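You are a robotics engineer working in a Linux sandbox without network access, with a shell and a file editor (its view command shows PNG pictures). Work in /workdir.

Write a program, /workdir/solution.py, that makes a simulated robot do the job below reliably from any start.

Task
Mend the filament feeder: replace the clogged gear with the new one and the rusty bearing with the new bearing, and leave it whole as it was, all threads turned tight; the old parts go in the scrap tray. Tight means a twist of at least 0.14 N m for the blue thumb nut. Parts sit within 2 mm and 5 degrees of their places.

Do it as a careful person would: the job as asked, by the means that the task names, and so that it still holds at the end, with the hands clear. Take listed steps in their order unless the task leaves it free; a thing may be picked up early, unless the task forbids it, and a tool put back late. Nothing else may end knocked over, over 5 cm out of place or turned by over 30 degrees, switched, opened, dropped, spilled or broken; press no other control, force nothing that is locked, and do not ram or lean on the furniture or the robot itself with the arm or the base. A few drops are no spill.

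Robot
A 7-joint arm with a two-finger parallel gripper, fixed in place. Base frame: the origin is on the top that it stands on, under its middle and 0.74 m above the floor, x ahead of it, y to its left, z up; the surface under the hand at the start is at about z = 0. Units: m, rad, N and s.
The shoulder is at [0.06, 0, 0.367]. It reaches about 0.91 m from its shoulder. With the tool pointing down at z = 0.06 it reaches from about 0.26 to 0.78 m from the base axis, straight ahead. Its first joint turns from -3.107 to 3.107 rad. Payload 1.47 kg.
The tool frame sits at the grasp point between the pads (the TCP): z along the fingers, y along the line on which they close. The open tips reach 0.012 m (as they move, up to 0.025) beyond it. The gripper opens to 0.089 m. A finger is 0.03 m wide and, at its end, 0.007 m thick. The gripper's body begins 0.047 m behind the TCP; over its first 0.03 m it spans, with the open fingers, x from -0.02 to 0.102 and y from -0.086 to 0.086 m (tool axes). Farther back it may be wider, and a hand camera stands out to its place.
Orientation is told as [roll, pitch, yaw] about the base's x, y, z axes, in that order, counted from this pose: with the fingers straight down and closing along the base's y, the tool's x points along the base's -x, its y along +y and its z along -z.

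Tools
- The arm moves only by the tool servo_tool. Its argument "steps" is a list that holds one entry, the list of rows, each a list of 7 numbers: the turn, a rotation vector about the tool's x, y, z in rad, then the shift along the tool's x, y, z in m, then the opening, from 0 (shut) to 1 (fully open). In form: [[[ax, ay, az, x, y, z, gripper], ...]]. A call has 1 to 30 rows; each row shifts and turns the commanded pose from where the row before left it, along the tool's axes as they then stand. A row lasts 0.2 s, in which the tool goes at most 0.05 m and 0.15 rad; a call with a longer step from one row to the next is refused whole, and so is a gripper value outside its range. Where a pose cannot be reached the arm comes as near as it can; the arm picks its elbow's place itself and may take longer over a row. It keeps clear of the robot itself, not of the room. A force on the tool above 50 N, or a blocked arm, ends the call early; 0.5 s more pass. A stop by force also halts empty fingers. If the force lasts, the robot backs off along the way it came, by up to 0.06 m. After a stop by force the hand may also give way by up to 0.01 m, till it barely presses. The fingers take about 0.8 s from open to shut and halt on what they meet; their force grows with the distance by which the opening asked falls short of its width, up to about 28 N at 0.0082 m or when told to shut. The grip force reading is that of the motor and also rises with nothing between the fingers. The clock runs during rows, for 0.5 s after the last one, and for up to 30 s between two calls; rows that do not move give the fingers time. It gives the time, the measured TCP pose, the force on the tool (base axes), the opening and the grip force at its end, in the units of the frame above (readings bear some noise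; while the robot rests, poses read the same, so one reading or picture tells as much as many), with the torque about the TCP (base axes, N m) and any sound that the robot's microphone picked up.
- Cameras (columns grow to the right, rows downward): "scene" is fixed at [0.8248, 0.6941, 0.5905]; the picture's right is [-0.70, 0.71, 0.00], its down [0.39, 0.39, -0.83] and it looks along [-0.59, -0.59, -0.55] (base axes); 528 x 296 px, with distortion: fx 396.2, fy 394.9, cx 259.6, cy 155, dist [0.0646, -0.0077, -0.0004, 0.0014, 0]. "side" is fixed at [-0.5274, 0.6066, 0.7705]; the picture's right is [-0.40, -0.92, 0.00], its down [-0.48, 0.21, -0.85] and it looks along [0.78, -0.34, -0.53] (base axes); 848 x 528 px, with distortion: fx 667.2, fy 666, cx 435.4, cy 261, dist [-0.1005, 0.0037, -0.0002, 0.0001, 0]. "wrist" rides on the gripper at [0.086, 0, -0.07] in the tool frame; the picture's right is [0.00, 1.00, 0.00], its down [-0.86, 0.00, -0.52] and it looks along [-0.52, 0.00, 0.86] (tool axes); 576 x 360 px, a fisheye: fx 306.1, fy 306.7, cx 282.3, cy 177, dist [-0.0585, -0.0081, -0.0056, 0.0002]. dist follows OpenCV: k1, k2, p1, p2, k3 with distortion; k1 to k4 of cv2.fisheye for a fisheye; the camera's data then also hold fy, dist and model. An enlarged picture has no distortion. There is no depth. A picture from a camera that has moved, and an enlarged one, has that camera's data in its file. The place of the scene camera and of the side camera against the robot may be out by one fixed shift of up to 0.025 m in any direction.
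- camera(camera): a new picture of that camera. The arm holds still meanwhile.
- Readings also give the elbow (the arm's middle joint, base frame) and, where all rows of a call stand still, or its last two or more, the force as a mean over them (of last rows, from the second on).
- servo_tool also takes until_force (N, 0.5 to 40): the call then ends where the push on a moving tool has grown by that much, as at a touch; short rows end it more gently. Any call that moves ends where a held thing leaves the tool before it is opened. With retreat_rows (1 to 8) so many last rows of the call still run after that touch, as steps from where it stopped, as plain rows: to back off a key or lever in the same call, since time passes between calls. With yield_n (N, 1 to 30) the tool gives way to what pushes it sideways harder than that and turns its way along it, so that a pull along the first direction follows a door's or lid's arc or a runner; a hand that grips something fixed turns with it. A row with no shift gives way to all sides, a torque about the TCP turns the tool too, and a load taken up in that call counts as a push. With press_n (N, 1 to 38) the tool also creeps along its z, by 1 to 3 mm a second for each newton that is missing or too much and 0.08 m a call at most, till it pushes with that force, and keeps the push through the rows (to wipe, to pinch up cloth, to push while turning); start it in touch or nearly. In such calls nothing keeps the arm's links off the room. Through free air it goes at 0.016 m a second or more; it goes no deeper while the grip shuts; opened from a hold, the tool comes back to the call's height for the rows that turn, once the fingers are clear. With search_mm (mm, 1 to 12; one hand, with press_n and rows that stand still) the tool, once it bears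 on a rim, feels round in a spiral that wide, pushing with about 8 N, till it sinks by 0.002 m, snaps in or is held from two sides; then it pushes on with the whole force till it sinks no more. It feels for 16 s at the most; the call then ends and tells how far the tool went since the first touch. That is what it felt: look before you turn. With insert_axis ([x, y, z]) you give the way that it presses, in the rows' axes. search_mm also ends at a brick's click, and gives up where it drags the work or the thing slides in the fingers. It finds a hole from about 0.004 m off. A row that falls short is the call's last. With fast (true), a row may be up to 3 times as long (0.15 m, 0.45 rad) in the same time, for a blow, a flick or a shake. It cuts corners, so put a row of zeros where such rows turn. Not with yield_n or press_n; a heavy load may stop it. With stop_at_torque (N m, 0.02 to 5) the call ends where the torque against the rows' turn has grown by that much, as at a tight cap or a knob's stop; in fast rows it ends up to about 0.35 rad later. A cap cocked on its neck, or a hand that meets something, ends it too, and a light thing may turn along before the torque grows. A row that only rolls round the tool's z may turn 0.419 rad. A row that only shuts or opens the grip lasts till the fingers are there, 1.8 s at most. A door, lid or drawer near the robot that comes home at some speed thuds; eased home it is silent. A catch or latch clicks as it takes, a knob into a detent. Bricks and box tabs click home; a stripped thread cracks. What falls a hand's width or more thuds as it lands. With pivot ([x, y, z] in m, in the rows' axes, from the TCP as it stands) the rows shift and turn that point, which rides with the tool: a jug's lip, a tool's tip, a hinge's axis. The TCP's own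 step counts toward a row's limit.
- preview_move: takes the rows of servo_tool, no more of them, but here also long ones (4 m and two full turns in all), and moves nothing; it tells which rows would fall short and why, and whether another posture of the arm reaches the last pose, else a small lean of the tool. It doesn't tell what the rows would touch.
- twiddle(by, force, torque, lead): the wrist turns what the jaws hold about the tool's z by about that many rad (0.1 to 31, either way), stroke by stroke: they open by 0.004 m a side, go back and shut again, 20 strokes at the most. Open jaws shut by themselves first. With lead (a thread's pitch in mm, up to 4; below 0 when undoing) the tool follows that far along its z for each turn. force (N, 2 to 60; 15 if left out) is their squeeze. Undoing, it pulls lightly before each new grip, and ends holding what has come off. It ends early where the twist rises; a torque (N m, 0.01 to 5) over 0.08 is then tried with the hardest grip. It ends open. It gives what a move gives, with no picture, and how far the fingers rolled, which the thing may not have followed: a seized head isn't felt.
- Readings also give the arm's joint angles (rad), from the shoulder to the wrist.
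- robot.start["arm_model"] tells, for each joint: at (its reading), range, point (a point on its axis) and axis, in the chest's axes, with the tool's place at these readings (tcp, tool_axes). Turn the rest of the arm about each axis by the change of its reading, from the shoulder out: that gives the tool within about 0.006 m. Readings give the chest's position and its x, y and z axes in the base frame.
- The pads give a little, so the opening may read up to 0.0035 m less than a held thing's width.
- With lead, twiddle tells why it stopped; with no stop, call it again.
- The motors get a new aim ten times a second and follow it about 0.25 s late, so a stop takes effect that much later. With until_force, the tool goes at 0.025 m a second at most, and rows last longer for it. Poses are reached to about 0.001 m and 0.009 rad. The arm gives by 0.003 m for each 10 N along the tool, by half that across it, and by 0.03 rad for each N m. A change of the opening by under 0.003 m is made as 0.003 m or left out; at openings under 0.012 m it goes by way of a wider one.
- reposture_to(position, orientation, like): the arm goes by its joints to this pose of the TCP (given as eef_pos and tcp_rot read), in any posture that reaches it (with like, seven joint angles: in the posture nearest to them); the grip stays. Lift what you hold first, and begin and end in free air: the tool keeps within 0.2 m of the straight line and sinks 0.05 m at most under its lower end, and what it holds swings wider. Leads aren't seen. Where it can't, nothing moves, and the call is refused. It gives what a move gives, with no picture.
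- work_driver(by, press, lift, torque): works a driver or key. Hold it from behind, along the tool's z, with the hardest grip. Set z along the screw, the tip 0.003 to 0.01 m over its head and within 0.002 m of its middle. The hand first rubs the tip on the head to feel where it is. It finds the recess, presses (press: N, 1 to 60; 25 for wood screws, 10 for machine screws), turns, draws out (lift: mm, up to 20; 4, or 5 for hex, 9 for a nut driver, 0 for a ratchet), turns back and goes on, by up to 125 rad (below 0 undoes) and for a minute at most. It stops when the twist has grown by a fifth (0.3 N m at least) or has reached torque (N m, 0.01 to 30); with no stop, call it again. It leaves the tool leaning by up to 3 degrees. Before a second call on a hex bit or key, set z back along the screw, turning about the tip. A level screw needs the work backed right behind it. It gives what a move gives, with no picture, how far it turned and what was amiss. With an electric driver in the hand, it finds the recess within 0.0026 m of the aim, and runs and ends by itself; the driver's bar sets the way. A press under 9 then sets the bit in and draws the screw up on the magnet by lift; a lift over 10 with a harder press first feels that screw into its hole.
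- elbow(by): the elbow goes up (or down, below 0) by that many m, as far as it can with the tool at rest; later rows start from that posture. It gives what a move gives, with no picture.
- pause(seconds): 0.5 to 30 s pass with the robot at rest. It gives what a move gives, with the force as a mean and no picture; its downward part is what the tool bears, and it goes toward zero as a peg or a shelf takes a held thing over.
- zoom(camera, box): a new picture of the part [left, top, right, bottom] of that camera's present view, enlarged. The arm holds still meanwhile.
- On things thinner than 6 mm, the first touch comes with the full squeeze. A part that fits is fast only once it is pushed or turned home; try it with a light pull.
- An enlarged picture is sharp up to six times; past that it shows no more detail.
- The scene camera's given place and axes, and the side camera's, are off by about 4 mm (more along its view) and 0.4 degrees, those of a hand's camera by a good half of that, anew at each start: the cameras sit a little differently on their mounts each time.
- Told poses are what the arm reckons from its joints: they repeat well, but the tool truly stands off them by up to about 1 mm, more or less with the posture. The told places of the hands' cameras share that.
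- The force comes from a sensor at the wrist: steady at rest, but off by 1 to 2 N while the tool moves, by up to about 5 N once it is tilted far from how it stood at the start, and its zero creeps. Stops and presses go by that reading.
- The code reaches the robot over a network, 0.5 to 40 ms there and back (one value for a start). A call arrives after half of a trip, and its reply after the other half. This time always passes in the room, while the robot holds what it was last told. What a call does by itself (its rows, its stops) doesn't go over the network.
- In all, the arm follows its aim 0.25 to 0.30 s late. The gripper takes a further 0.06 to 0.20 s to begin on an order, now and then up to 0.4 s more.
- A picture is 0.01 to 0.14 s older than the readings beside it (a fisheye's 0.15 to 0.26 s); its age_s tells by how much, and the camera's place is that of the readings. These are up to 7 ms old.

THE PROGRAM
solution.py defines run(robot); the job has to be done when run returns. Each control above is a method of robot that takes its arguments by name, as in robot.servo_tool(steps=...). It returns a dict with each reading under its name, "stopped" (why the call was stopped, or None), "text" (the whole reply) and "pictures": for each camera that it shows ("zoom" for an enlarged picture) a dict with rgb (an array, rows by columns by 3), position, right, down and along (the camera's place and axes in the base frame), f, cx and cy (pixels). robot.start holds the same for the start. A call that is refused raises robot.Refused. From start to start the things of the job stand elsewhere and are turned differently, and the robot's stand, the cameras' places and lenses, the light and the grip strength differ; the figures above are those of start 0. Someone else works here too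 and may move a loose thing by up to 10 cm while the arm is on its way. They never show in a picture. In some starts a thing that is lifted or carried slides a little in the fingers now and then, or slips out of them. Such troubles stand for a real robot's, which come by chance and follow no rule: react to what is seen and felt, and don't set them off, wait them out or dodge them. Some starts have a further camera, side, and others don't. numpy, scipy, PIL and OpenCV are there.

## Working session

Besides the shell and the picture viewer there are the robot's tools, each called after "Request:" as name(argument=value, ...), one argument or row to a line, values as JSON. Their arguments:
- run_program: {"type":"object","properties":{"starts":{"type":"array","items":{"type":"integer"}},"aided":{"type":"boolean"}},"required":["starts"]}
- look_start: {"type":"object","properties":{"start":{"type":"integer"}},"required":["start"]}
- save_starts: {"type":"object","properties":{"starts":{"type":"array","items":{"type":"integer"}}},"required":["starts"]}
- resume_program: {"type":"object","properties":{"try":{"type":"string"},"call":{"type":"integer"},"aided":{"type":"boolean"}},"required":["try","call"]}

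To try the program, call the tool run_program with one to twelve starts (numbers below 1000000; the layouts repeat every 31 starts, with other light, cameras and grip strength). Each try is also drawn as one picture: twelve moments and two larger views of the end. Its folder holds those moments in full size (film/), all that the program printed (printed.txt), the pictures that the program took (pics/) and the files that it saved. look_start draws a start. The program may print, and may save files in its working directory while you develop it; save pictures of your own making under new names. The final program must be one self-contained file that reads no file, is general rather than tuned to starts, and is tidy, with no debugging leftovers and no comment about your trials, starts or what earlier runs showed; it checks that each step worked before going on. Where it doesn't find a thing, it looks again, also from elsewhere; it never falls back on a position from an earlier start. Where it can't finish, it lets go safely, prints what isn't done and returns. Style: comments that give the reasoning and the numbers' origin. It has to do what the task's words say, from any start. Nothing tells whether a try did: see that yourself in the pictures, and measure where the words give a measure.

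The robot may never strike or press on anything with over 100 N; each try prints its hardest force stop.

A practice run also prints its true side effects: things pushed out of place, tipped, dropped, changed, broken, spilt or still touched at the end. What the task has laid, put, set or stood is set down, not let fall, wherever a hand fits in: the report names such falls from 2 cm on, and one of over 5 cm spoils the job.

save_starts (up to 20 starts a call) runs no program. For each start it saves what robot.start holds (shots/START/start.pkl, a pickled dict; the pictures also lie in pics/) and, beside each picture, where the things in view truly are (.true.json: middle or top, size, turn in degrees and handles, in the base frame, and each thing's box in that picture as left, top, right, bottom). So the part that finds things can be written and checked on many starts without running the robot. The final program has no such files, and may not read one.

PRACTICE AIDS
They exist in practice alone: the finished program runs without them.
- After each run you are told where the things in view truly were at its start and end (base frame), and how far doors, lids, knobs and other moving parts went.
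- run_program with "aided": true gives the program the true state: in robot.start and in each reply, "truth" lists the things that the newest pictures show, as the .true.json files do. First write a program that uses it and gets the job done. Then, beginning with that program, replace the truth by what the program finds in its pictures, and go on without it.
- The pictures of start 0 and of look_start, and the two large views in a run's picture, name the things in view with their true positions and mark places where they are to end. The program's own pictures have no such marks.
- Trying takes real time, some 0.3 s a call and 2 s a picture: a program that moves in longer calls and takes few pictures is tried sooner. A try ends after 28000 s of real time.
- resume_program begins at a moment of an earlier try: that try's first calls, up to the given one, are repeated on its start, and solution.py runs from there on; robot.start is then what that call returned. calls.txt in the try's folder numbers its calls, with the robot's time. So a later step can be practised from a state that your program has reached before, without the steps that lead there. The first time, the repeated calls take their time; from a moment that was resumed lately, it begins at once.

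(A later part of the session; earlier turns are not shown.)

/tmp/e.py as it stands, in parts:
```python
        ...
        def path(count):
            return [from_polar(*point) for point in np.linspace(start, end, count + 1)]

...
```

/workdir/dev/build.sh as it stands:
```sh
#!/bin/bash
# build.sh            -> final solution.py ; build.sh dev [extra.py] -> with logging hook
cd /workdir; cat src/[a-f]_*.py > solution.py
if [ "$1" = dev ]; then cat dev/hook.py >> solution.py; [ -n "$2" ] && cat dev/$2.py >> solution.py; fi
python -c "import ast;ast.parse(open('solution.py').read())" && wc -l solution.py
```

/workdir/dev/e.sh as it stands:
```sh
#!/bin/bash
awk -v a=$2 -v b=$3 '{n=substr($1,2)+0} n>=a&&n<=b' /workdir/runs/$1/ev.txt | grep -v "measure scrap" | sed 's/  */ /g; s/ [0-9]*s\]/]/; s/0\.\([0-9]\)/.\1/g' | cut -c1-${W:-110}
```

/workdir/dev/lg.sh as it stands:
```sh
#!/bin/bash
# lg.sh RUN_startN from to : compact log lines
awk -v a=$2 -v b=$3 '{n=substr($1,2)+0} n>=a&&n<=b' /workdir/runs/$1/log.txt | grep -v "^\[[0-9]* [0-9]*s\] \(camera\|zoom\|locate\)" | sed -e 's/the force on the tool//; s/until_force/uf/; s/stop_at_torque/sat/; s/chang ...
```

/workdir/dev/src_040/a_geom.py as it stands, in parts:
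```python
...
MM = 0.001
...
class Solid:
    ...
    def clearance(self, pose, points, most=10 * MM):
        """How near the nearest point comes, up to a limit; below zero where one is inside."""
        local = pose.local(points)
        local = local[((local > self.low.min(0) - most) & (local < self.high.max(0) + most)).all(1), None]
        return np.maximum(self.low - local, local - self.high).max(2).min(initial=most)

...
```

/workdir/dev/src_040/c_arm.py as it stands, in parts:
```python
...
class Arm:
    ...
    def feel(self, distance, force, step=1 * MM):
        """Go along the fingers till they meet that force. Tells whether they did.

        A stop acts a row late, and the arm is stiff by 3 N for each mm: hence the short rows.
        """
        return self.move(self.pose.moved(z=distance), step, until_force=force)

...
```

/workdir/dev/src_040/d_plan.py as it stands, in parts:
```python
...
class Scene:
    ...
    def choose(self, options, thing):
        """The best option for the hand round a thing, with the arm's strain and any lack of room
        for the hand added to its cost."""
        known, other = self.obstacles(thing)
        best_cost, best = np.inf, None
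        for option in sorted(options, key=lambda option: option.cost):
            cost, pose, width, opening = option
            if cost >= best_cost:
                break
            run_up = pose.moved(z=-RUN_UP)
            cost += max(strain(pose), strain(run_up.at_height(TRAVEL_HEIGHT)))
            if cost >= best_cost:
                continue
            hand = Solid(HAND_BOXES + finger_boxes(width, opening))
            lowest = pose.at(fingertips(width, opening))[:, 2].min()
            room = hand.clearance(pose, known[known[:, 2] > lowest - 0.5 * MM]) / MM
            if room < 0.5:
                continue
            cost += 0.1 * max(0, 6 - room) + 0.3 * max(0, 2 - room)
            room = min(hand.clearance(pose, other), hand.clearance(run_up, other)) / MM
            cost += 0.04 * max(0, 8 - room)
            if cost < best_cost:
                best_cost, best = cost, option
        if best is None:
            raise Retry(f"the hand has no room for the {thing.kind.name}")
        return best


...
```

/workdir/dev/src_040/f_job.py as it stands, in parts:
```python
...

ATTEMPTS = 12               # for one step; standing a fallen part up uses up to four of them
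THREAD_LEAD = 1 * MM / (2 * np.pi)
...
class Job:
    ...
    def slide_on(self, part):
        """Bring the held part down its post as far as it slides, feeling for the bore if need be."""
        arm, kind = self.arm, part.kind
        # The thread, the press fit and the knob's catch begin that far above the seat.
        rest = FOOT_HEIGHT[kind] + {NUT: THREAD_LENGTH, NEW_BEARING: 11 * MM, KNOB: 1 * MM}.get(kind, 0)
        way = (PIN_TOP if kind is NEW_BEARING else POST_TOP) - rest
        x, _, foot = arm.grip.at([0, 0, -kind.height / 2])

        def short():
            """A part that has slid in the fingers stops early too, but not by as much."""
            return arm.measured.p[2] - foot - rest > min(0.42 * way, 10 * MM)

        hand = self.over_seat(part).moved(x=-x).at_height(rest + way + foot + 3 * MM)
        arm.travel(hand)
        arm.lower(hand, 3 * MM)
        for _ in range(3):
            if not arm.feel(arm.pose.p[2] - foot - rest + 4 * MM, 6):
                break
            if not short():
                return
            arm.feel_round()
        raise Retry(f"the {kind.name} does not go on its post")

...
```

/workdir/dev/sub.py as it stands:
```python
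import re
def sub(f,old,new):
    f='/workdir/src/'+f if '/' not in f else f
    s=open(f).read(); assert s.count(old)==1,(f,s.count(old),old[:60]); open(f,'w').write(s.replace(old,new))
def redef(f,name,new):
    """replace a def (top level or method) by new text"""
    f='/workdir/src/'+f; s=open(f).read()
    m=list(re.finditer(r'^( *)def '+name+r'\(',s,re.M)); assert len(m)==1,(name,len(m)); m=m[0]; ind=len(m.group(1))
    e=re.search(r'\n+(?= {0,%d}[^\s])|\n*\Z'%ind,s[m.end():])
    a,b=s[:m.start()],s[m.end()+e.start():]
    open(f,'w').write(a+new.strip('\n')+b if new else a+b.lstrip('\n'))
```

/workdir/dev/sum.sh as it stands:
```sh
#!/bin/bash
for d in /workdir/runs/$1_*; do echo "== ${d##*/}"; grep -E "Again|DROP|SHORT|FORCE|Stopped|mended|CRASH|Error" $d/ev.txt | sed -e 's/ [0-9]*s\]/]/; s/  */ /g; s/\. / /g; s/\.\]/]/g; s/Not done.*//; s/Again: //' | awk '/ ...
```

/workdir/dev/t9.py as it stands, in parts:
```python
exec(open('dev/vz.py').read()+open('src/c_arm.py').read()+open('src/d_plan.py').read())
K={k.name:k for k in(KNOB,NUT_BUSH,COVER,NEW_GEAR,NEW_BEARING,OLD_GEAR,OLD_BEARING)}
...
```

```bash
cd /workdir && dev/e.sh 040_start26 590 700; dev/e.sh 040_start26 880 1000; dev/lg.sh 040_start26 934 941
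```

```text
[596] measure thumb nut [ .144 -.501 .006] tilt 0/0 err [-.8 -.9 -.5]
[596] choose thumb nut [ .51 .03 -.6 .1 -.15] 22 36 .1s
[608] choose thumb nut [ .55 .03 -.06 .95 1.65] 22 32 1.8s
[627] measure thumb nut [ .104 -.551 .022] tilt 180/89 err [ 19.4 -.2 -15.5]
[627] choose thumb nut [ .55 .03 0. -0. .12] 22 36 .1s
[640] choose thumb nut [.46 .03 0. 0. .26] 22 32 .1s
[641] THUD travel<put_on_table<m2
[641] DROP: upset thumb nut
[641] Again: the thumb nut left the fingers.
[649] measure thumb nut [ .125 -.463 .007] NONE
[657] measure thumb nut [ .116 -.506 .007] tilt 0/0 err [-.2 -.6 -.5]
[657] choose thumb nut [ .51 .03 -0. -0. .29] 22 36 .1s
[896] measure hand knob [ .39 -.471 .023] tilt 89/90 err [-.8 -.5 .5]
[896] choose hand knob [ .58 .04 -.21 -.34 -.08] 28 42 .2s
[916] choose hand knob [ .55 .03 .95 -0. -0. ] 28 38 1.4s
[929] DROP: upset hand knob
[936] measure hand knob [ .4 -.455 .013] tilt 180/180 err [-.8 -1.1 0. ]
[936] choose hand knob [ .56 .03 .3 -.54 2.12] 28 42 .1s
[939] Again: something is in the way of the hand.
[948] measure hand knob [ .398 -.452 .007] tilt 180/180 err [-.8 -.9 0. ]
[948] choose hand knob [ .57 .03 -.38 -.37 .73] 28 42 .2s
[964] Again: the hand knob needs a straighter grip.
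[966] choose hand knob [ .55 .03 .95 -0. -0. ] 28 38 2.0s
[995] measure hand knob [ .395 -.461 .015] tilt 91/90 err [-.1 -.8 .5]
[995] choose hand knob [ .57 .04 -.21 -.34 -.09] 28 42 .2s
[934] travel<go<measure 11  p=[.4011,-.454,.1449] r=[-.002,-.003,1.623] F=[.1,.7,.1] o=.0889 Mz=-.01 e=200,51  
[936] measure hand knob [ .4   -.455  .013] tilt 180/180 err [-.8 -1.1  0. ]
[936] choose hand knob [ .56  .03  .3  -.54  2.12] 28 42 .1s
[937] travel<pick_up 14  p=[.3754,-.4552,.1452] r=[.003,-.611,.181] F=[1.5,.8,1.0] o=.0889 Mz=-.06 e=192,6  
[938] rest<open<pick_up 1  p=[.3754,-.4552,.1452] r=[.003,-.611,.181] F=[1.5,.9,1.0] o=.0422 Mz=-.06 e=192,6  
[939] move<lower<pick_up 22 {'uf': 5} p=[.3755,-.455,.0698] r=[.003,-.609,.182] F=[1.4,.9,.5] o=.0422 Mz=-.07 e=230,3   row 21:  touch
[939] Again: something is in the way of the hand.
[940] move<rise<withdraw 5  p=[.3579,-.4578,.0942] r=[.003,-.611,.18] F=[1.0,.5,1.1] o=.0422 Mz=-.03 e=216,4  
[941] move<rise<withdraw 3  p=[.3589,-.4583,.1455] r=[.002,-.611,.182] F=[1.7,.4,.9] o=.0422 Mz=-.03 e=190,6  
```

```bash
cd /workdir; cat dev/pic.py; awk '{n=substr($1,2)+0} n>=606&&n<=642' runs/040_start26/log.txt | cut -c1-170
```

```text
# pic.py S run:n,n ... : the last hook pictures at or before those calls
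import sys,glob,pickle,cv2,numpy as np
S=int(sys.argv[1]);ims=[]
for a in sys.argv[2:]:
    d,ns=a.split(':');F=sorted(glob.glob(f'runs/{d}/p*.pkl'))
    for n in ns.split(','):
        f=[f for f in F if int(f[-8:-4])<=int(n)][-1];im=cv2.imdecode(pickle.load(open(f,'rb'))['rgb'],1);im=(255*(im/255)**.8).astype(np.uint8)
        c=np.zeros((S,S,3),np.uint8);im=cv2.resize(im,(S,S*im.shape[0]//im.shape[1]),interpolation=cv2.INTER_AREA)[:S];c[:len(im)]=im
        cv2.putText(c,f'{d[9:]}:{int(f[-8:-4])}',(2,12),0,.45,(255,255,255));ims.append(c)
C=min(1200//S,len(ims))
while len(ims)%C: ims.append(ims[0]*0)
cv2.imwrite('v/a.png',np.vstack([np.hstack(ims[i:i+C]) for i in range(0,len(ims),C)]))
[606 906s] move<rise<m2 9  p=[0.1517,-0.5208,0.145] r=[0.002,-0.612,1.919] F=[-0.1,-0.2,-0.8] o=0.022 Mz=-0.01 e=269,24  
[607 907s] rest<put_on_table<m2 1  p=[0.1518,-0.5209,0.1447] r=[0.002,-0.612,1.919] F=[-0.2,-0.2,-0.7] o=0.022 Mz=-0.02 e=269,24  
[608 907s] camera spare<put_on_table<m2
[608 907s] choose thumb nut [ 0.55  0.03 -0.06  0.95  1.65] 22 32 1.8s
[609 914s] travel<put_on_table<m2 20  p=[0.129,-0.5482,0.1446] r=[0.003,0.955,0.087] F=[-1.1,0.0,-1.1] o=0.022 Mz=0.02 e=191,187  
[610 914s] camera spare<put_on_table<m2
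[611 920s] move<lower<set_down 27 {'until_force': 5} p=[0.1284,-0.5486,0.0388] r=[0.0,0.947,0.082] F=[-0.8,-0.2,-0.9] o=0.022 Mz=0.0 e=218,192  
[612 920s] rest<lower<set_down 1  p=[0.1284,-0.5486,0.0389] r=[0.0,0.947,0.082] F=[-0.7,-0.2,-1.0] o=0.022 Mz=0.0 e=218,192  
[613 924s] move<<genexpr><set_down 19 {'until_force': 2.5} p=[0.1284,-0.5489,0.0273] r=[0.0,0.947,0.082] F=[-1.2,0.2,-0.3] o=0.022 Mz=0.06 e=220,192   row 14: the force o
[614 924s] move<set_down<put_on_table 1  p=[0.1284,-0.5489,0.0273] r=[0.0,0.947,0.082] F=[-1.2,0.1,-0.4] o=0.022 Mz=0.04 e=220,192  
[615 925s] rest<open<set_down 1  p=[0.1285,-0.5489,0.0272] r=[0.0,0.947,0.082] F=[-1.1,0.2,-0.8] o=0.0315 Mz=0.04 e=220,191  
[616 927s] move<rise<set_down 6  p=[0.153,-0.5468,0.0451] r=[-0.002,0.946,0.082] F=[-0.7,0.2,-0.5] o=0.0315 Mz=0.04 e=222,188  
[617 929s] move<rise<set_down 5  p=[0.152,-0.5467,0.145] r=[0.0,0.946,0.082] F=[-1.2,0.1,-0.7] o=0.0315 Mz=0.03 e=196,186  
[618 930s] rest<open<go 1  p=[0.1523,-0.5469,0.1451] r=[-0.002,0.946,0.082] F=[-1.2,0.1,-0.6] o=0.0885 Mz=0.04 e=196,186  
[619 931s] move<unfold<travel 1  p=[0.1529,-0.5464,0.1605] r=[0.0,0.946,0.082] F=[-0.5,0.0,-1.0] o=0.0885 Mz=0.01 e=192,185  
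[620 934s] unfold<travel<go<measure 0  p=[0.1527,-0.5462,0.1604] r=[0.003,-0.003,1.74] F=[0.0,0.4,-0.2] o=0.0885 Mz=-0.01 e=185,3  
[621 935s] rest<unfold<travel 1  p=[0.1526,-0.5464,0.1604] r=[0.004,-0.003,1.738] F=[0.0,0.5,-0.1] o=0.0885 Mz=-0.01 e=185,3  
[622 936s] travel<go<measure 6  p=[0.1042,-0.5507,0.1448] r=[0.0,0.002,2.253] F=[0.3,0.7,0.0] o=0.0885 Mz=-0.01 e=190,-5  
[623 936s] camera measure<find
[624 936s] zoom zoom<measure
[625 939s] travel<go<measure 11  p=[0.1039,-0.5509,0.1449] r=[0.003,0.002,1.054] F=[0.1,0.5,-0.2] o=0.0885 Mz=0.0 e=191,21  
[626 939s] camera measure<find
[627 939s] zoom zoom<measure
[627 939s] locate thumb nut 2 [ 0.1244 -0.5512  0.0065] misfit 0.18 cut [0.0, 0.0] tilt 0/89 err [ 19.4  -0.2 -15.5]
[627 939s] measure thumb nut [ 0.104 -0.551  0.022] tilt 180/89 err [ 19.4  -0.2 -15.5]
[627 939s] choose thumb nut [ 0.55  0.03  0.   -0.    0.12] 22 36 0.1s
[628 942s] travel<pick_up<m2 6  p=[0.1244,-0.5508,0.1448] r=[0.0,0.001,1.569] F=[0.0,0.4,-0.4] o=0.0885 Mz=-0.01 e=191,9  
[629 943s] rest<open<pick_up 1  p=[0.1244,-0.5508,0.1446] r=[0.0,0.001,1.569] F=[-0.1,0.5,-0.3] o=0.0365 Mz=-0.01 e=191,9  
[630 948s] move<lower<pick_up 21 {'until_force': 5} p=[0.1245,-0.5507,0.0617] r=[0.0,0.003,1.569] F=[0.3,0.6,0.2] o=0.0365 Mz=0.0 e=229,12  
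[631 949s] rest<lower<pick_up 1  p=[0.1244,-0.5505,0.0618] r=[0.0,0.001,1.569] F=[0.3,0.4,0.2] o=0.0365 Mz=0.0 e=229,12  
[632 950s] lower<pick_up<m2 2  p=[0.124,-0.5515,0.0616] r=[0.0,0.001,1.569] F=[0.2,0.5,0.1] o=0.0365 Mz=0.0 e=229,12  
[633 951s] lower<pick_up<m2 2  p=[0.1241,-0.5515,0.0616] r=[0.0,0.001,1.569] F=[0.2,0.5,0.0] o=0.0365 Mz=0.0 e=229,12  
[634 951s] zoom zoom<still_there<pick_up
[635 955s] move<lower<pick_up 18 {'until_force': 5} p=[0.1243,-0.5508,0.0264] r=[0.0,0.001,1.569] F=[-0.2,0.8,0.3] o=0.0365 Mz=-0.01 e=245,12  
[636 956s] rest<lower<pick_up 1  p=[0.1243,-0.5509,0.0266] r=[0.0,0.001,1.569] F=[-0.3,0.8,0.4] o=0.0365 Mz=0.0 e=245,12  
[637 957s] rest<shut_on<pick_up 1  p=[0.1243,-0.5509,0.0266] r=[0.002,0.001,1.569] F=[-0.2,0.9,0.4] o=0.022 Mz=0.0 e=245,12  
[638 960s] move<rise<m2 12  p=[0.1245,-0.5507,0.1448] r=[0.0,0.003,1.569] F=[0.1,0.8,-0.1] o=0.022 Mz=-0.01 e=191,8  
[639 960s] rest<put_on_table<m2 1  p=[0.1245,-0.5509,0.1448] r=[0.0,0.001,1.569] F=[0.2,0.8,-0.2] o=0.022 Mz=-0.01 e=191,8  
[640 960s] camera spare<put_on_table<m2
[640 960s] choose thumb nut [0.46 0.03 0.   0.   0.26] 22 32 0.1s
[641 962s] THUD travel<put_on_table<m2
[641 962s] travel<put_on_table<m2 9  p=[0.125,-0.4629,0.1452] r=[-0.002,0.003,1.463] F=[0.0,0.6,0.2] o=0.0 Mz=-0.01 e=134,9 thud  row 7: the held thing left the tool; the
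[641 962s] DROP: upset thumb nut
[641 962s] Again: the thumb nut left the fingers.
[642 964s] rest<open<withdraw 1  p=[0.1247,-0.463,0.1456] r=[-0.002,0.0,1.463] F=[0.2,0.7,0.0] o=0.008 Mz=-0.01 e=134,9  
```

```bash
cd /workdir && python - <<'E'
import sys;sys.path.insert(0,'dev')
from sub import *
sub('src/f_job.py',"arm.feel(arm.pose.p[2] - foot - rest + 4 * MM, 6)","arm.feel(arm.pose.p[2] - foot - rest + 8 * MM, 6)")
sub('src/d_plan.py',"""            room = hand.clearance(pose, known[known[:, 2] > lowest - 0.5 * MM]) / MM
            if room < 0.5:
                continue
            cost += 0.1 * max(0, 6 - room) + 0.3 * max(0, 2 - room)
            room = min(hand.clearance(pose, other), hand.clearance(run_up, other)) / MM
            cost += 0.04 * max(0, 8 - room)
            if cost < best_cost:
""","""            room, likely_room = (min(hand.clearance(pose, points), hand.clearance(run_up, points)) / MM
                                 for points in (known[known[:, 2] > lowest - 0.5 * MM], other))
            cost += 0.1 * max(0, 6 - room) + 0.3 * max(0, 2 - room) + 0.04 * max(0, 8 - likely_room)
            if room > 0.5 and cost < best_cost:
""")
E
dev/build.sh; time OMP_NUM_THREADS=1 python dev/o1.py | awk '{print $1,$(NF-1),$NF}' | tr '\n' ';'; dev/e.sh 040_start25 676 930
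```

```text
1661 solution.py
nut OK 3s;knob OK 2s;gear OK 1s;nut OK 1s;knob OK 6s;gear OK 2s;nut OK 2s;knob OK 1s;gear OK 1s;nut OK 2s;knob OK 2s;gear OK 1s;nut OK 5s;knob OK 1s;gear OK 1s;nut OK 1s;knob OK 5s;gear OK 3s;[676] DROP: upset thumb nut
[686] measure thumb nut [ .436 -.481 .023] tilt 180/180 err [ .3 .2 -.5]
[686] choose thumb nut [ .61 .03 -.03 -.61 1.52] 22 36 .1s
[697] Again: the thumb nut needs a straighter grip.
[699] choose thumb nut [.6 .03 .3 .92 1.2 ] 22 32 1.7s
[724] measure thumb nut [ .271 -.566 .022] tilt 90/90 err [.3 0. .9]
[724] choose thumb nut [ .61 .04 -.31 -.46 1.28] 22 36 .0s
[738] Again: the thumb nut needs a straighter grip.
[740] choose thumb nut [ .62 .03 -.05 -.95 -1.64] 22 32 1.5s
[763] measure thumb nut [ .441 -.487 .023] tilt 0/0 err [ .2 -.1 -.5]
[763] choose thumb nut [ .62 .03 -0. -0. -.04] 22 36 .1s
[777] THUD travel<slide_on<mount
[777] Again: the thumb nut left the fingers.
[785] measure thumb nut [ .316 -.414 .007] NONE
[793] measure thumb nut [ .288 -.475 .007] tilt 180/180 err [ .4 -0. -.5]
[793] choose thumb nut [ .53 .03 -.52 -.34 .53] 22 36 .1s
[803] Again: the thumb nut needs a straighter grip.
[805] choose thumb nut [.61 .03 .3 .92 1.2 ] 22 32 2.1s
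[830] measure thumb nut [ .301 -.566 .022] tilt 90/90 err [ .9 -.2 .3]
[830] choose thumb nut [ .62 .03 -.15 -.5 1.26] 22 36 .0s
[844] Again: the thumb nut needs a straighter grip.
[846] choose thumb nut [ .6 .03 -.04 -.95 -1.62] 22 32 1.9s
[869] measure thumb nut [ .431 -.466 .014] tilt 0/0 err [ .2 .1 -.5]
[869] choose thumb nut [ .6 .03 -0. -0. -.03] 22 36 .0s
[883] THUD travel<slide_on<mount
[883] Again: the thumb nut left the fingers.
[891] measure thumb nut [ .223 -.328 .007] tilt 0/0 err [ .5 .2 -.5]
[891] choose thumb nut [ .4 .03 -0. -0. -.21] 22 36 1.4s
[904] Again: the thumb nut needs a straighter grip.
[906] choose thumb nut [ .36 .03 -0. -0. .77] 22 32 .1s
[921] measure thumb nut [ .121 -.351 .006] tilt 0/0 err [ .4 .2 -.5]
[921] choose thumb nut [ .36 .03 -0. -0. .52] 22 36 .2s
real	0m24.864s
user	0m41.627s
sys	0m0.234s
```

```bash
cd /workdir && python - <<'E'
import sys;sys.path.insert(0,'dev')
from sub import *
sub('src/f_job.py',"ATTEMPTS = 12               #","ATTEMPTS = 16               #")
E
dev/build.sh dev
```

```text
1725 solution.py
```

Request:
run_program(
  starts=[129,144,152,135,136,148,154,142,145,133,134,137],
  aided=true,
)

```text
start 129: the program ran to its end; ended at 1067 s after 714 calls; force stops 0; side effects: none; picture: runs/041_start129/film.png
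truly, at the start (base frame, m): new gear middle [0.671, 0.469, 0.008], turned -14.0 degrees; new bearing middle [0.538, 0.376, 0.006], turned -19.0 degrees; feeder cover middle [0.43, 0.275, 0.072], turned -180.0 degrees; blue thumb nut middle [0.475, 0.275, 0.082], turned -180.0 degrees; blue thumb nut middle [0.385, 0.275, 0.082], turned -180.0 degrees; red hand knob middle [0.43, 0.275, 0.085], turned -180.0 degrees; feeder scrap top [0.304, 0.332, 0.004], turned -91.0 degrees; leaflet middle [0.387, -0.045, 0.133], turned 175.0 degrees
truly, at the end (base frame, m): new gear middle [0.43, 0.275, 0.057], turned -47.0 degrees; new bearing middle [0.41, 0.275, 0.057], turned -35.0 degrees; feeder cover middle [0.43, 0.276, 0.071], turned 180.0 degrees; blue thumb nut middle [0.385, 0.275, 0.082], turned 76.0 degrees; blue thumb nut middle [0.475, 0.275, 0.083], turned -92.0 degrees; red hand knob middle [0.43, 0.275, 0.085], turned 180.0 degrees; clogged gear middle [0.304, 0.355, 0.012], turned -125.0 degrees; rusty bearing middle [0.304, 0.31, 0.01], turned -128.0 degrees; feeder scrap top [0.304, 0.332, 0.004], turned -91.0 degrees; scrap tray middle [0.304, 0.332, 0.014], turned -91.0 degrees; spares block middle [0.63, 0.315, 0.006], turned -180.0 degrees; pleated filter middle [-0.04, 0.3, 0.025], turned -178.0 degrees; filter grille middle [-0.06, 0.385, 0.025], turned -177.0 degrees; leaflet middle [0.387, -0.045, 0.133], turned 175.0 degrees; carbon cartridge middle [-0.125, 0.39, 0.025], turned -175.0 degrees; filter fan middle [-0.12, 0.27, 0.025], turned 178.0 degrees

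start 144: the program ran to its end; ended at 1108 s after 734 calls; force stops 0; side effects: none; picture: runs/041_start144/film.png
truly, at the start (base frame, m): new gear middle [0.412, -0.463, 0.008], turned -73.0 degrees; new bearing middle [0.402, -0.699, 0.006], turned -167.0 degrees; feeder cover middle [0.225, -0.43, 0.072], turned 90.0 degrees; blue thumb nut middle [0.225, -0.475, 0.082], turned 90.0 degrees; blue thumb nut middle [0.225, -0.385, 0.082], turned 90.0 degrees; red hand knob middle [0.225, -0.43, 0.085], turned 90.0 degrees; feeder scrap top [0.195, -0.2, 0.004], turned 90.0 degrees; leaflet middle [-0.041, -0.468, 0.133], turned 96.0 degrees
truly, at the end (base frame, m): new gear middle [0.225, -0.43, 0.057], turned -73.0 degrees; new bearing middle [0.225, -0.411, 0.057], turned -168.0 degrees; feeder cover middle [0.225, -0.431, 0.072], turned 90.0 degrees; blue thumb nut middle [0.225, -0.475, 0.083], turned 117.0 degrees; blue thumb nut middle [0.225, -0.385, 0.082], turned 99.0 degrees; red hand knob middle [0.225, -0.43, 0.085], turned 69.0 degrees; clogged gear middle [0.209, -0.19, 0.012], turned 83.0 degrees; rusty bearing middle [0.195, -0.222, 0.01], turned 121.0 degrees; feeder scrap top [0.195, -0.2, 0.004], turned 90.0 degrees; scrap tray middle [0.195, -0.2, 0.014], turned 90.0 degrees; pleated filter middle [0.25, 0.04, 0.025], turned 92.0 degrees; filter grille middle [0.335, 0.06, 0.025], turned 93.0 degrees; filter fan middle [0.22, 0.12, 0.025], turned 88.0 degrees; leaflet middle [-0.041, -0.468, 0.133], turned 96.0 degrees; carbon cartridge middle [0.34, 0.125, 0.025], turned 95.0 degrees; filter grille middle [0.125, 0.155, 0.025], turned 94.0 degrees

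start 152: the program ran to its end; ended at 1035 s after 678 calls; force stops 0; side effects: none; picture: runs/041_start152/film.png
truly, at the start (base frame, m): new gear middle [0.186, -0.358, 0.008], turned -159.0 degrees; new bearing middle [0.226, -0.721, 0.006], turned 41.0 degrees; feeder cover middle [0.225, -0.43, 0.072], turned 90.0 degrees; blue thumb nut middle [0.225, -0.475, 0.082], turned 90.0 degrees; blue thumb nut middle [0.225, -0.385, 0.082], turned 90.0 degrees; red hand knob middle [0.225, -0.43, 0.085], turned 90.0 degrees; feeder scrap top [0.195, -0.2, 0.004], turned 90.0 degrees; leaflet middle [-0.046, -0.493, 0.133], turned 83.0 degrees; scrap tray middle [0.195, -0.2, 0.014], turned 90.0 degrees
truly, at the end (base frame, m): new gear middle [0.225, -0.43, 0.057], turned -59.0 degrees; new bearing middle [0.225, -0.41, 0.057], turned 21.0 degrees; feeder cover middle [0.226, -0.431, 0.072], turned 90.0 degrees; blue thumb nut middle [0.225, -0.475, 0.083], turned 110.0 degrees; blue thumb nut middle [0.225, -0.385, 0.082], turned 111.0 degrees; red hand knob middle [0.225, -0.43, 0.085], turned 68.0 degrees; clogged gear middle [0.217, -0.184, 0.012], turned 160.0 degrees; rusty bearing middle [0.194, -0.221, 0.01], turned 121.0 degrees; feeder scrap top [0.195, -0.2, 0.004], turned 90.0 degrees; scrap tray middle [0.195, -0.2, 0.014], turned 90.0 degrees; pleated filter middle [0.25, 0.04, 0.025], turned 92.0 degrees; filter grille middle [0.335, 0.06, 0.025], turned 93.0 degrees; filter fan middle [0.22, 0.12, 0.025], turned 88.0 degrees; carbon cartridge middle [0.34, 0.125, 0.025], turned 95.0 degrees; filter grille middle [0.125, 0.155, 0.025], turned 94.0 degrees; leaflet middle [-0.046, -0.493, 0.133], turned 83.0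 degrees

start 135: the program ran to its end; ended at 1047 s after 689 calls; force stops 0; side effects: none; picture: runs/041_start135/film.png
truly, at the start (base frame, m): new gear middle [0.301, 0.2, 0.008], turned 174.0 degrees; new bearing middle [0.414, 0.145, 0.009], turned -132.0 degrees; feeder cover middle [0.35, 0.103, 0.072], turned 45.0 degrees; blue thumb nut middle [0.318, 0.071, 0.082], turned 45.0 degrees; blue thumb nut middle [0.382, 0.134, 0.082], turned 45.0 degrees; red hand knob middle [0.35, 0.103, 0.085], turned 45.0 degrees; feeder scrap top [0.491, 0.286, 0.004], turned 45.0 degrees; scrap tray middle [0.491, 0.286, 0.014], turned 45.0 degrees; leaflet middle [0.225, 0.412, 0.133], turned 35.0 degrees; spares block middle [0.237, -0.067, 0.006], turned 45.0 degrees
truly, at the end (base frame, m): new gear middle [0.35, 0.103, 0.057], turned 178.0 degrees; new bearing middle [0.364, 0.116, 0.057], turned -82.0 degrees; feeder cover middle [0.351, 0.102, 0.072], turned 45.0 degrees; blue thumb nut middle [0.318, 0.071, 0.083], turned 75.0 degrees; blue thumb nut middle [0.382, 0.134, 0.082], turned 56.0 degrees; red hand knob middle [0.35, 0.103, 0.085], turned 31.0 degrees; clogged gear middle [0.507, 0.301, 0.012], turned 35.0 degrees; rusty bearing middle [0.474, 0.27, 0.01], turned 33.0 degrees; feeder scrap top [0.491, 0.286, 0.004], turned 45.0 degrees; scrap tray middle [0.491, 0.286, 0.014], turned 45.0 degrees; pleated filter middle [0.7, 0.417, 0.025], turned 47.0 degrees; filter grille middle [0.774, 0.371, 0.025], turned 48.0 degrees; leaflet middle [0.225, 0.412, 0.133], turned 35.0 degrees; filter fan middle [0.735, 0.495, 0.025], turned 43.0 degrees; carbon cartridge middle [0.824, 0.414, 0.025], turned 50.0 degrees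; filter grille middle [0.693, 0.587, 0.025], turned 49.0 degrees

start 136: the program ran to its end; ended at 1159 s after 753 calls; force stops 0; side effects: none; picture: runs/041_start136/film.png
truly, at the start (base frame, m): new gear middle [0.31, -0.057, 0.008], turned 124.0 degrees; new bearing middle [0.341, -0.16, 0.01], turned -92.0 degrees; feeder cover middle [0.392, -0.216, 0.072], turned 135.0 degrees; blue thumb nut middle [0.424, -0.247, 0.082], turned 135.0 degrees; blue thumb nut middle [0.361, -0.184, 0.082], turned 135.0 degrees; red hand knob middle [0.392, -0.216, 0.085], turned 135.0 degrees; feeder scrap top [0.209, -0.074, 0.004], turned 135.0 degrees; scrap tray middle [0.209, -0.074, 0.014], turned 135.0 degrees; spares block middle [0.562, -0.329, 0.006], turned 135.0 degrees; leaflet middle [0.227, -0.401, 0.133], turned 128.0 degrees
truly, at the end (base frame, m): new gear middle [0.393, -0.215, 0.057], turned 89.0 degrees; new bearing middle [0.379, -0.201, 0.057], turned -112.0 degrees; feeder cover middle [0.393, -0.216, 0.072], turned 135.0 degrees; blue thumb nut middle [0.424, -0.247, 0.083], turned 171.0 degrees; blue thumb nut middle [0.361, -0.184, 0.082], turned 161.0 degrees; red hand knob middle [0.392, -0.216, 0.085], turned 123.0 degrees; clogged gear middle [0.189, -0.057, 0.012], turned 157.0 degrees; rusty bearing middle [0.22, -0.086, 0.01], turned 152.0 degrees; feeder scrap top [0.209, -0.074, 0.004], turned 135.0 degrees; scrap tray middle [0.209, -0.074, 0.014], turned 135.0 degrees; leaflet middle [0.226, -0.401, 0.133], turned 128.0 degrees; pleated filter middle [0.078, 0.134, 0.025], turned 137.0 degrees; spares block middle [0.562, -0.329, 0.006], turned 135.0 degrees; filter grille middle [0.124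, 0.209, 0.025], turned 138.0 degrees; carbon cartridge middle [0.081, 0.258, 0.025], turned 140.0 degrees

start 148: the program ran to its end; ended at 1071 s after 724 calls; force stops 0; side effects: none; picture: runs/041_start148/film.png
truly, at the start (base frame, m): new gear middle [0.131, -0.433, 0.008], turned -107.0 degrees; new bearing middle [0.218, -0.362, 0.012], turned -174.0 degrees; feeder cover middle [0.225, -0.43, 0.072], turned 90.0 degrees; blue thumb nut middle [0.225, -0.475, 0.082], turned 90.0 degrees; blue thumb nut middle [0.225, -0.385, 0.082], turned 90.0 degrees; red hand knob middle [0.225, -0.43, 0.085], turned 90.0 degrees; feeder scrap top [0.195, -0.2, 0.004], turned 90.0 degrees; scrap tray middle [0.195, -0.2, 0.014], turned 90.0 degrees; pleated filter middle [0.25, 0.04, 0.025], turned 92.0 degrees; filter grille middle [0.335, 0.06, 0.025], turned 93.0 degrees; carbon cartridge middle [0.34, 0.125, 0.025], turned 95.0 degrees; filter fan middle [0.22, 0.12, 0.025], turned 88.0 degrees
truly, at the end (base frame, m): new gear middle [0.225, -0.43, 0.057], turned -117.0 degrees; new bearing middle [0.225, -0.41, 0.057], turned -172.0 degrees; feeder cover middle [0.225, -0.429, 0.071], turned 90.0 degrees; blue thumb nut middle [0.225, -0.475, 0.083], turned 123.0 degrees; blue thumb nut middle [0.225, -0.385, 0.082], turned 100.0 degrees; red hand knob middle [0.225, -0.43, 0.085], turned 69.0 degrees; clogged gear middle [0.209, -0.192, 0.012], turned 68.0 degrees; rusty bearing middle [0.195, -0.221, 0.01], turned 121.0 degrees; feeder scrap top [0.195, -0.2, 0.004], turned 90.0 degrees; scrap tray middle [0.195, -0.2, 0.014], turned 90.0 degrees; pleated filter middle [0.25, 0.04, 0.025], turned 92.0 degrees; filter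 grille middle [0.335, 0.06, 0.025], turned 93.0 degrees; filter fan middle [0.22, 0.12, 0.025], turned 88.0 degrees; carbon cartridge middle [0.34, 0.125, 0.025], turned 95.0 degrees; filter grille middle [0.125, 0.155, 0.025], turned 94.0 degrees; leaflet middle [-0.055, -0.505, 0.133], turned 89.0 degrees

start 154: the program ran to its end; ended at 1073 s after 700 calls; force stops 0; side effects: none; picture: runs/041_start154/film.png
truly, at the start (base frame, m): new gear middle [0.381, 0.245, 0.008], turned 170.0 degrees; new bearing middle [0.446, 0.136, 0.01], turned 16.0 degrees; feeder cover middle [0.43, 0.175, 0.072], turned 180.0 degrees; blue thumb nut middle [0.475, 0.175, 0.082], turned 180.0 degrees; blue thumb nut middle [0.385, 0.175, 0.082], turned 180.0 degrees; red hand knob middle [0.43, 0.175, 0.085], turned 180.0 degrees; feeder scrap top [0.34, 0.088, 0.004], turned 123.0 degrees; scrap tray middle [0.34, 0.088, 0.014], turned 123.0 degrees; pleated filter middle [-0.04, 0.2, 0.025], turned -178.0 degrees; filter grille middle [-0.06, 0.285, 0.025], turned -177.0 degrees
truly, at the end (base frame, m): new gear middle [0.43, 0.175, 0.057], turned 130.0 degrees; new bearing middle [0.41, 0.175, 0.057], turned -68.0 degrees; feeder cover middle [0.431, 0.175, 0.072], turned -180.0 degrees; blue thumb nut middle [0.385, 0.175, 0.082], turned -162.0 degrees; blue thumb nut middle [0.475, 0.175, 0.083], turned -166.0 degrees; red hand knob middle [0.43, 0.175, 0.085], turned 163.0 degrees; clogged gear middle [0.327, 0.106, 0.012], turned -158.0 degrees; rusty bearing middle [0.351, 0.069, 0.01], turned -167.0 degrees; feeder scrap top [0.34, 0.088, 0.004], turned 123.0 degrees; scrap tray middle [0.34, 0.088, 0.014], turned 123.0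 degrees; leaflet middle [0.372, -0.144, 0.133], turned -174.0 degrees; spares block middle [0.63, 0.215, 0.006], turned 180.0 degrees; pleated filter middle [-0.04, 0.2, 0.025], turned -178.0 degrees; filter grille middle [-0.06, 0.285, 0.025], turned -177.0 degrees

start 142: the program ran to its end; ended at 989 s after 669 calls; force stops 0; side effects: none; picture: runs/041_start142/film.png
truly, at the start (base frame, m): new gear middle [0.366, -0.126, 0.008], turned 44.0 degrees; new bearing middle [0.482, -0.174, 0.006], turned 85.0 degrees; feeder cover middle [0.392, -0.216, 0.072], turned 135.0 degrees; blue thumb nut middle [0.424, -0.247, 0.082], turned 135.0 degrees; blue thumb nut middle [0.361, -0.184, 0.082], turned 135.0 degrees; red hand knob middle [0.392, -0.216, 0.085], turned 135.0 degrees; feeder scrap top [0.209, -0.074, 0.004], turned 135.0 degrees; leaflet middle [0.202, -0.384, 0.133], turned 139.0 degrees; spares block middle [0.562, -0.329, 0.006], turned 135.0 degrees
truly, at the end (base frame, m): new gear middle [0.393, -0.216, 0.057], turned 49.0 degrees; new bearing middle [0.378, -0.201, 0.057], turned 68.0 degrees; feeder cover middle [0.393, -0.215, 0.071], turned 135.0 degrees; blue thumb nut middle [0.424, -0.247, 0.083], turned 163.0 degrees; blue thumb nut middle [0.361, -0.184, 0.082], turned 145.0 degrees; red hand knob middle [0.392, -0.216, 0.085], turned 128.0 degrees; clogged gear middle [0.189, -0.058, 0.012], turned 157.0 degrees; rusty bearing middle [0.22, -0.087, 0.01], turned 152.0 degrees; feeder scrap top [0.209, -0.074, 0.004], turned 135.0 degrees; scrap tray middle [0.209, -0.074, 0.014], turned 135.0 degrees; leaflet middle [0.202, -0.384, 0.133], turned 139.0 degrees; pleated filter middle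 [0.078, 0.134, 0.025], turned 137.0 degrees; spares block middle [0.562, -0.329, 0.006], turned 135.0 degrees; filter grille middle [0.124, 0.209, 0.025], turned 138.0 degrees; filter fan middle [0.0, 0.17, 0.025], turned 133.0 degrees; carbon cartridge middle [0.081, 0.258, 0.025], turned 140.0 degrees

start 145: the program ran to its end; ended at 1083 s after 729 calls; force stops 0; side effects: none; picture: runs/041_start145/film.png
truly, at the start (base frame, m): new gear middle [0.384, -0.322, 0.008], turned 20.0 degrees; new bearing middle [0.472, -0.325, 0.006], turned 54.0 degrees; feeder cover middle [0.392, -0.216, 0.072], turned 135.0 degrees; blue thumb nut middle [0.424, -0.247, 0.082], turned 135.0 degrees; blue thumb nut middle [0.361, -0.184, 0.082], turned 135.0 degrees; red hand knob middle [0.392, -0.216, 0.085], turned 135.0 degrees; feeder scrap top [0.209, -0.074, 0.004], turned 135.0 degrees; leaflet middle [0.235, -0.374, 0.133], turned 131.0 degrees; spares block middle [0.562, -0.329, 0.006], turned 135.0 degrees
truly, at the end (base frame, m): new gear middle [0.393, -0.216, 0.057], turned 27.0 degrees; new bearing middle [0.378, -0.201, 0.057], turned 53.0 degrees; feeder cover middle [0.393, -0.216, 0.071], turned 135.0 degrees; blue thumb nut middle [0.424, -0.247, 0.083], turned 102.0 degrees; blue thumb nut middle [0.361, -0.184, 0.082], turned 153.0 degrees; red hand knob middle [0.392, -0.216, 0.085], turned 113.0 degrees; clogged gear middle [0.194, -0.058, 0.012], turned 141.0 degrees; rusty bearing middle [0.223, -0.088, 0.01], turned 150.0 degrees; feeder scrap top [0.209, -0.074, 0.004], turned 135.0 degrees; scrap tray middle [0.209, -0.074, 0.014], turned 135.0 degrees; leaflet middle [0.235, -0.374, 0.133], turned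 131.0 degrees; pleated filter middle [0.078, 0.134, 0.025], turned 137.0 degrees; spares block middle [0.562, -0.329, 0.006], turned 135.0 degrees; filter grille middle [0.124, 0.209, 0.025], turned 138.0 degrees; carbon cartridge middle [0.081, 0.258, 0.025], turned 140.0 degrees

start 133: the program ran to its end; ended at 1028 s after 681 calls; force stops 0; side effects: none; picture: runs/041_start133/film.png
truly, at the start (base frame, m): new gear middle [0.413, 0.335, 0.008], turned -75.0 degrees; new bearing middle [0.629, 0.179, 0.006], turned -117.0 degrees; feeder cover middle [0.38, 0.275, 0.072], turned 180.0 degrees; blue thumb nut middle [0.425, 0.275, 0.082], turned 180.0 degrees; blue thumb nut middle [0.335, 0.275, 0.082], turned 180.0 degrees; red hand knob middle [0.38, 0.275, 0.085], turned 180.0 degrees; feeder scrap top [0.15, 0.245, 0.004], turned 180.0 degrees; pleated filter middle [-0.09, 0.3, 0.025], turned -178.0 degrees; filter grille middle [-0.11, 0.385, 0.025], turned -177.0 degrees; scrap tray middle [0.15, 0.245, 0.014], turned 180.0 degrees; carbon cartridge middle [-0.175, 0.39, 0.025], turned -175.0 degrees; filter fan middle [-0.17, 0.27, 0.025], turned 178.0 degrees; dust filter middle [-0.24, 0.395, 0.025], turned 176.0 degrees; carbon cartridge middle [-0.24, 0.28, 0.025], turned 177.0 degrees; filter grille middle [-0.205, 0.175, 0.025], turned -176.0 degrees
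truly, at the end (base frame, m): new gear middle [0.38, 0.275, 0.057], turned -125.0 degrees; new bearing middle [0.36, 0.275, 0.057], turned -114.0 degrees; feeder cover middle [0.381, 0.276, 0.072], turned 180.0 degrees; blue thumb nut middle [0.335, 0.275, 0.082], turned 134.0 degrees; blue thumb nut middle [0.425, 0.275, 0.083], turned -165.0 degrees; red hand knob middle [0.38, 0.275, 0.085], turned 173.0 degrees; clogged gear middle [0.127, 0.251, 0.012], turned -105.0 degrees; rusty bearing middle [0.172, 0.26, 0.01], turned -113.0 degrees; feeder scrap top [0.15, 0.245, 0.004], turned 180.0 degrees; scrap tray middle [0.15, 0.245, 0.014], turned 180.0 degrees; pleated filter middle [-0.09, 0.3, 0.025], turned -178.0 degrees; filter grille middle [-0.11, 0.385, 0.025], turned -177.0 degrees; filter fan middle [-0.17, 0.27, 0.025], turned 178.0 degrees; carbon cartridge middle [-0.175, 0.39, 0.025], turned -175.0 degrees; filter grille middle [-0.205, 0.175, 0.025], turned -176.0 degrees; carbon cartridge middle [-0.24, 0.28, 0.025], turned 177.0 degrees

start 134: the program ran to its end; ended at 1041 s after 678 calls; force stops 0; side effects: none; picture: runs/041_start134/film.png
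truly, at the start (base frame, m): new gear middle [0.548, 0.391, 0.008], turned 138.0 degrees; new bearing middle [0.47, 0.402, 0.006], turned 140.0 degrees; feeder cover middle [0.43, 0.275, 0.072], turned 180.0 degrees; blue thumb nut middle [0.475, 0.275, 0.082], turned 180.0 degrees; blue thumb nut middle [0.385, 0.275, 0.082], turned 180.0 degrees; red hand knob middle [0.43, 0.275, 0.085], turned 180.0 degrees; feeder scrap top [0.2, 0.245, 0.004], turned 180.0 degrees; pleated filter middle [-0.04, 0.3, 0.025], turned -178.0 degrees; filter grille middle [-0.06, 0.385, 0.025], turned -177.0 degrees; scrap tray middle [0.2, 0.245, 0.014], turned 180.0 degrees; carbon cartridge middle [-0.125, 0.39, 0.025], turned -175.0 degrees; filter fan middle [-0.12, 0.27, 0.025], turned 178.0 degrees; dust filter middle [-0.19, 0.395, 0.025], turned 176.0 degrees; carbon cartridge middle [-0.19, 0.28, 0.025], turned 177.0 degrees; filter grille middle [-0.155, 0.175, 0.025], turned -176.0 degrees
truly, at the end (base frame, m): new gear middle [0.43, 0.275, 0.057], turned 56.0 degrees; new bearing middle [0.41, 0.275, 0.057], turned 114.0 degrees; feeder cover middle [0.43, 0.275, 0.071], turned 180.0 degrees; blue thumb nut middle [0.385, 0.275, 0.082], turned -166.0 degrees; blue thumb nut middle [0.475, 0.275, 0.083], turned -159.0 degrees; red hand knob middle [0.43, 0.275, 0.085], turned 164.0 degrees; clogged gear middle [0.178, 0.245, 0.012], turned -131.0 degrees; rusty bearing middle [0.222, 0.245, 0.01], turned -124.0 degrees; feeder scrap top [0.2, 0.245, 0.004], turned 180.0 degrees; scrap tray middle [0.2, 0.245, 0.014], turned 180.0 degrees; pleated filter middle [-0.04, 0.3, 0.025], turned -178.0 degrees; filter grille middle [-0.06, 0.385, 0.025], turned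 -177.0 degrees; leaflet middle [0.383, 0.004, 0.133], turned -167.0 degrees; filter fan middle [-0.12, 0.27, 0.025], turned 178.0 degrees; carbon cartridge middle [-0.125, 0.39, 0.025], turned -175.0 degrees; filter grille middle [-0.155, 0.175, 0.025], turned -176.0 degrees

start 137: the program ran to its end; ended at 1010 s after 662 calls; force stops 0; side effects: none; picture: runs/041_start137/film.png
truly, at the start (base frame, m): new gear middle [0.527, 0.319, 0.008], turned 180.0 degrees; new bearing middle [0.452, 0.433, 0.006], turned 175.0 degrees; feeder cover middle [0.43, 0.275, 0.072], turned 180.0 degrees; blue thumb nut middle [0.475, 0.275, 0.082], turned 180.0 degrees; blue thumb nut middle [0.385, 0.275, 0.082], turned 180.0 degrees; red hand knob middle [0.43, 0.275, 0.085], turned 180.0 degrees; rusty bearing middle [0.41, 0.275, 0.057], turned 180.0 degrees; feeder scrap top [0.2, 0.245, 0.004], turned 180.0 degrees; leaflet middle [0.483, 0.004, 0.133], turned -165.0 degrees
truly, at the end (base frame, m): new gear middle [0.43, 0.275, 0.057], turned 149.0 degrees; new bearing middle [0.41, 0.275, 0.057], turned 168.0 degrees; feeder cover middle [0.431, 0.275, 0.072], turned 180.0 degrees; blue thumb nut middle [0.385, 0.275, 0.082], turned -164.0 degrees; blue thumb nut middle [0.475, 0.275, 0.083], turned -163.0 degrees; red hand knob middle [0.43, 0.275, 0.085], turned 175.0 degrees; clogged gear middle [0.178, 0.244, 0.012], turned -116.0 degrees; rusty bearing middle [0.223, 0.244, 0.01], turned -124.0 degrees; feeder scrap top [0.2, 0.245, 0.004], turned 180.0 degrees; scrap tray middle [0.2, 0.245, 0.014], turned 180.0 degrees; pleated filter middle [-0.04, 0.3, 0.025], turned -178.0 degrees; filter grille middle [-0.06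, 0.385, 0.025], turned -177.0 degrees; filter fan middle [-0.12, 0.27, 0.025], turned 178.0 degrees; carbon cartridge middle [-0.125, 0.39, 0.025], turned -175.0 degrees; filter grille middle [-0.155, 0.175, 0.025], turned -176.0 degrees; leaflet middle [0.483, 0.004, 0.133], turned -165.0 degrees
```

```bash
cd /workdir; cp -r src dev/src_041; dev/sum.sh 041; for d in runs/041_*; do echo -n "${d##*t}: "; grep -E "gap|spiral|tighten|pushed" $d/ev.txt | sed 's/^\[[^]]*\] //; s/gap //; s/new //; s/thumb //; s/hand //; s/tighten True/T/; s/tighten False/f/' | tr '\n' ';'; echo; done
```

```text
== 041_start129
[320] the new gear needs a straighter grip.
[714] The feeder is mended and the old parts are in the scrap tray.
== 041_start133
[681] The feeder is mended and the old parts are in the scrap tray.
== 041_start134
[318] the new gear is no longer where it was.
[678] The feeder is mended and the old parts are in the scrap tray.
== 041_start135
[689] The feeder is mended and the old parts are in the scrap tray.
== 041_start136
[141] the hand knob left the fingers.
[753] The feeder is mended and the old parts are in the scrap tray.
== 041_start137
[662] The feeder is mended and the old parts are in the scrap tray.
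== 041_start142
[669] The feeder is mended and the old parts are in the scrap tray.
== 041_start144
[375] the new bearing is no longer where it was.
[405] the new bearing needs a straighter grip.
[734] The feeder is mended and the old parts are in the scrap tray.
== 041_start145
[323] the new gear is no longer where it was.
[729] The feeder is mended and the old parts are in the scrap tray.
== 041_start148
[724] The feeder is mended and the old parts are in the scrap tray.
== 041_start152
[366] the new bearing needs a straighter grip.
[678] The feeder is mended and the old parts are in the scrap tray.
== 041_start154
[406] the fingers missed the cover.
[700] The feeder is mended and the old parts are in the scrap tray.
129: spiral gear;gear 0.4;bearing -0.1;cover 0.2;T;nut 0.2;T;nut 0.2;spiral knob;knob 1.4;pushed 22.9;
133: spiral gear;gear 0.4;bearing 0.2;cover 0.3;T;nut 0.3;T;nut 0.3;spiral knob;knob 1.7;pushed 27.7;
134: gear 0.2;bearing 0.0;cover 0.0;T;nut 0.0;T;nut 0.0;spiral knob;knob 1.3;pushed 25.2;
135: gear 0.1;bearing 0.0;cover 0.3;T;nut 0.0;T;nut -0.2;spiral knob;knob 1.5;pushed 26.2;
136: gear 0.5;bearing 0.5;cover 0.6;T;nut 0.6;T;nut 0.5;knob 1.9;pushed 18.3;
137: gear -0.5;bearing -0.4;cover -0.6;T;nut -0.8;T;nut -0.7;spiral knob;knob 0.5;pushed 22.0;
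142: gear 0.7;bearing 0.6;cover 0.6;T;nut 0.7;T;nut 0.7;knob 2.0;pushed 27.7;
144: spiral gear;gear 0.3;bearing 0.3;cover 0.3;T;nut 0.3;T;nut 0.2;knob 1.4;pushed 30.9;
145: gear 0.4;bearing 0.1;cover 0.3;T;nut 0.2;T;nut 0.2;spiral knob;knob 1.5;pushed 33.2;
148: gear 0.2;bearing 0.0;cover 0.1;T;nut 0.0;T;nut 0.1;knob 1.2;pushed 33.7;
152: spiral gear;gear 0.3;bearing 0.1;cover 0.0;T;nut 0.2;T;nut 0.0;spiral knob;knob 1.5;pushed 31.5;
154: gear 0.6;spiral bearing;bearing 0.3;cover 0.2;T;nut 0.0;T;nut 0.4;spiral knob;knob 1.5;pushed 29.1;
```

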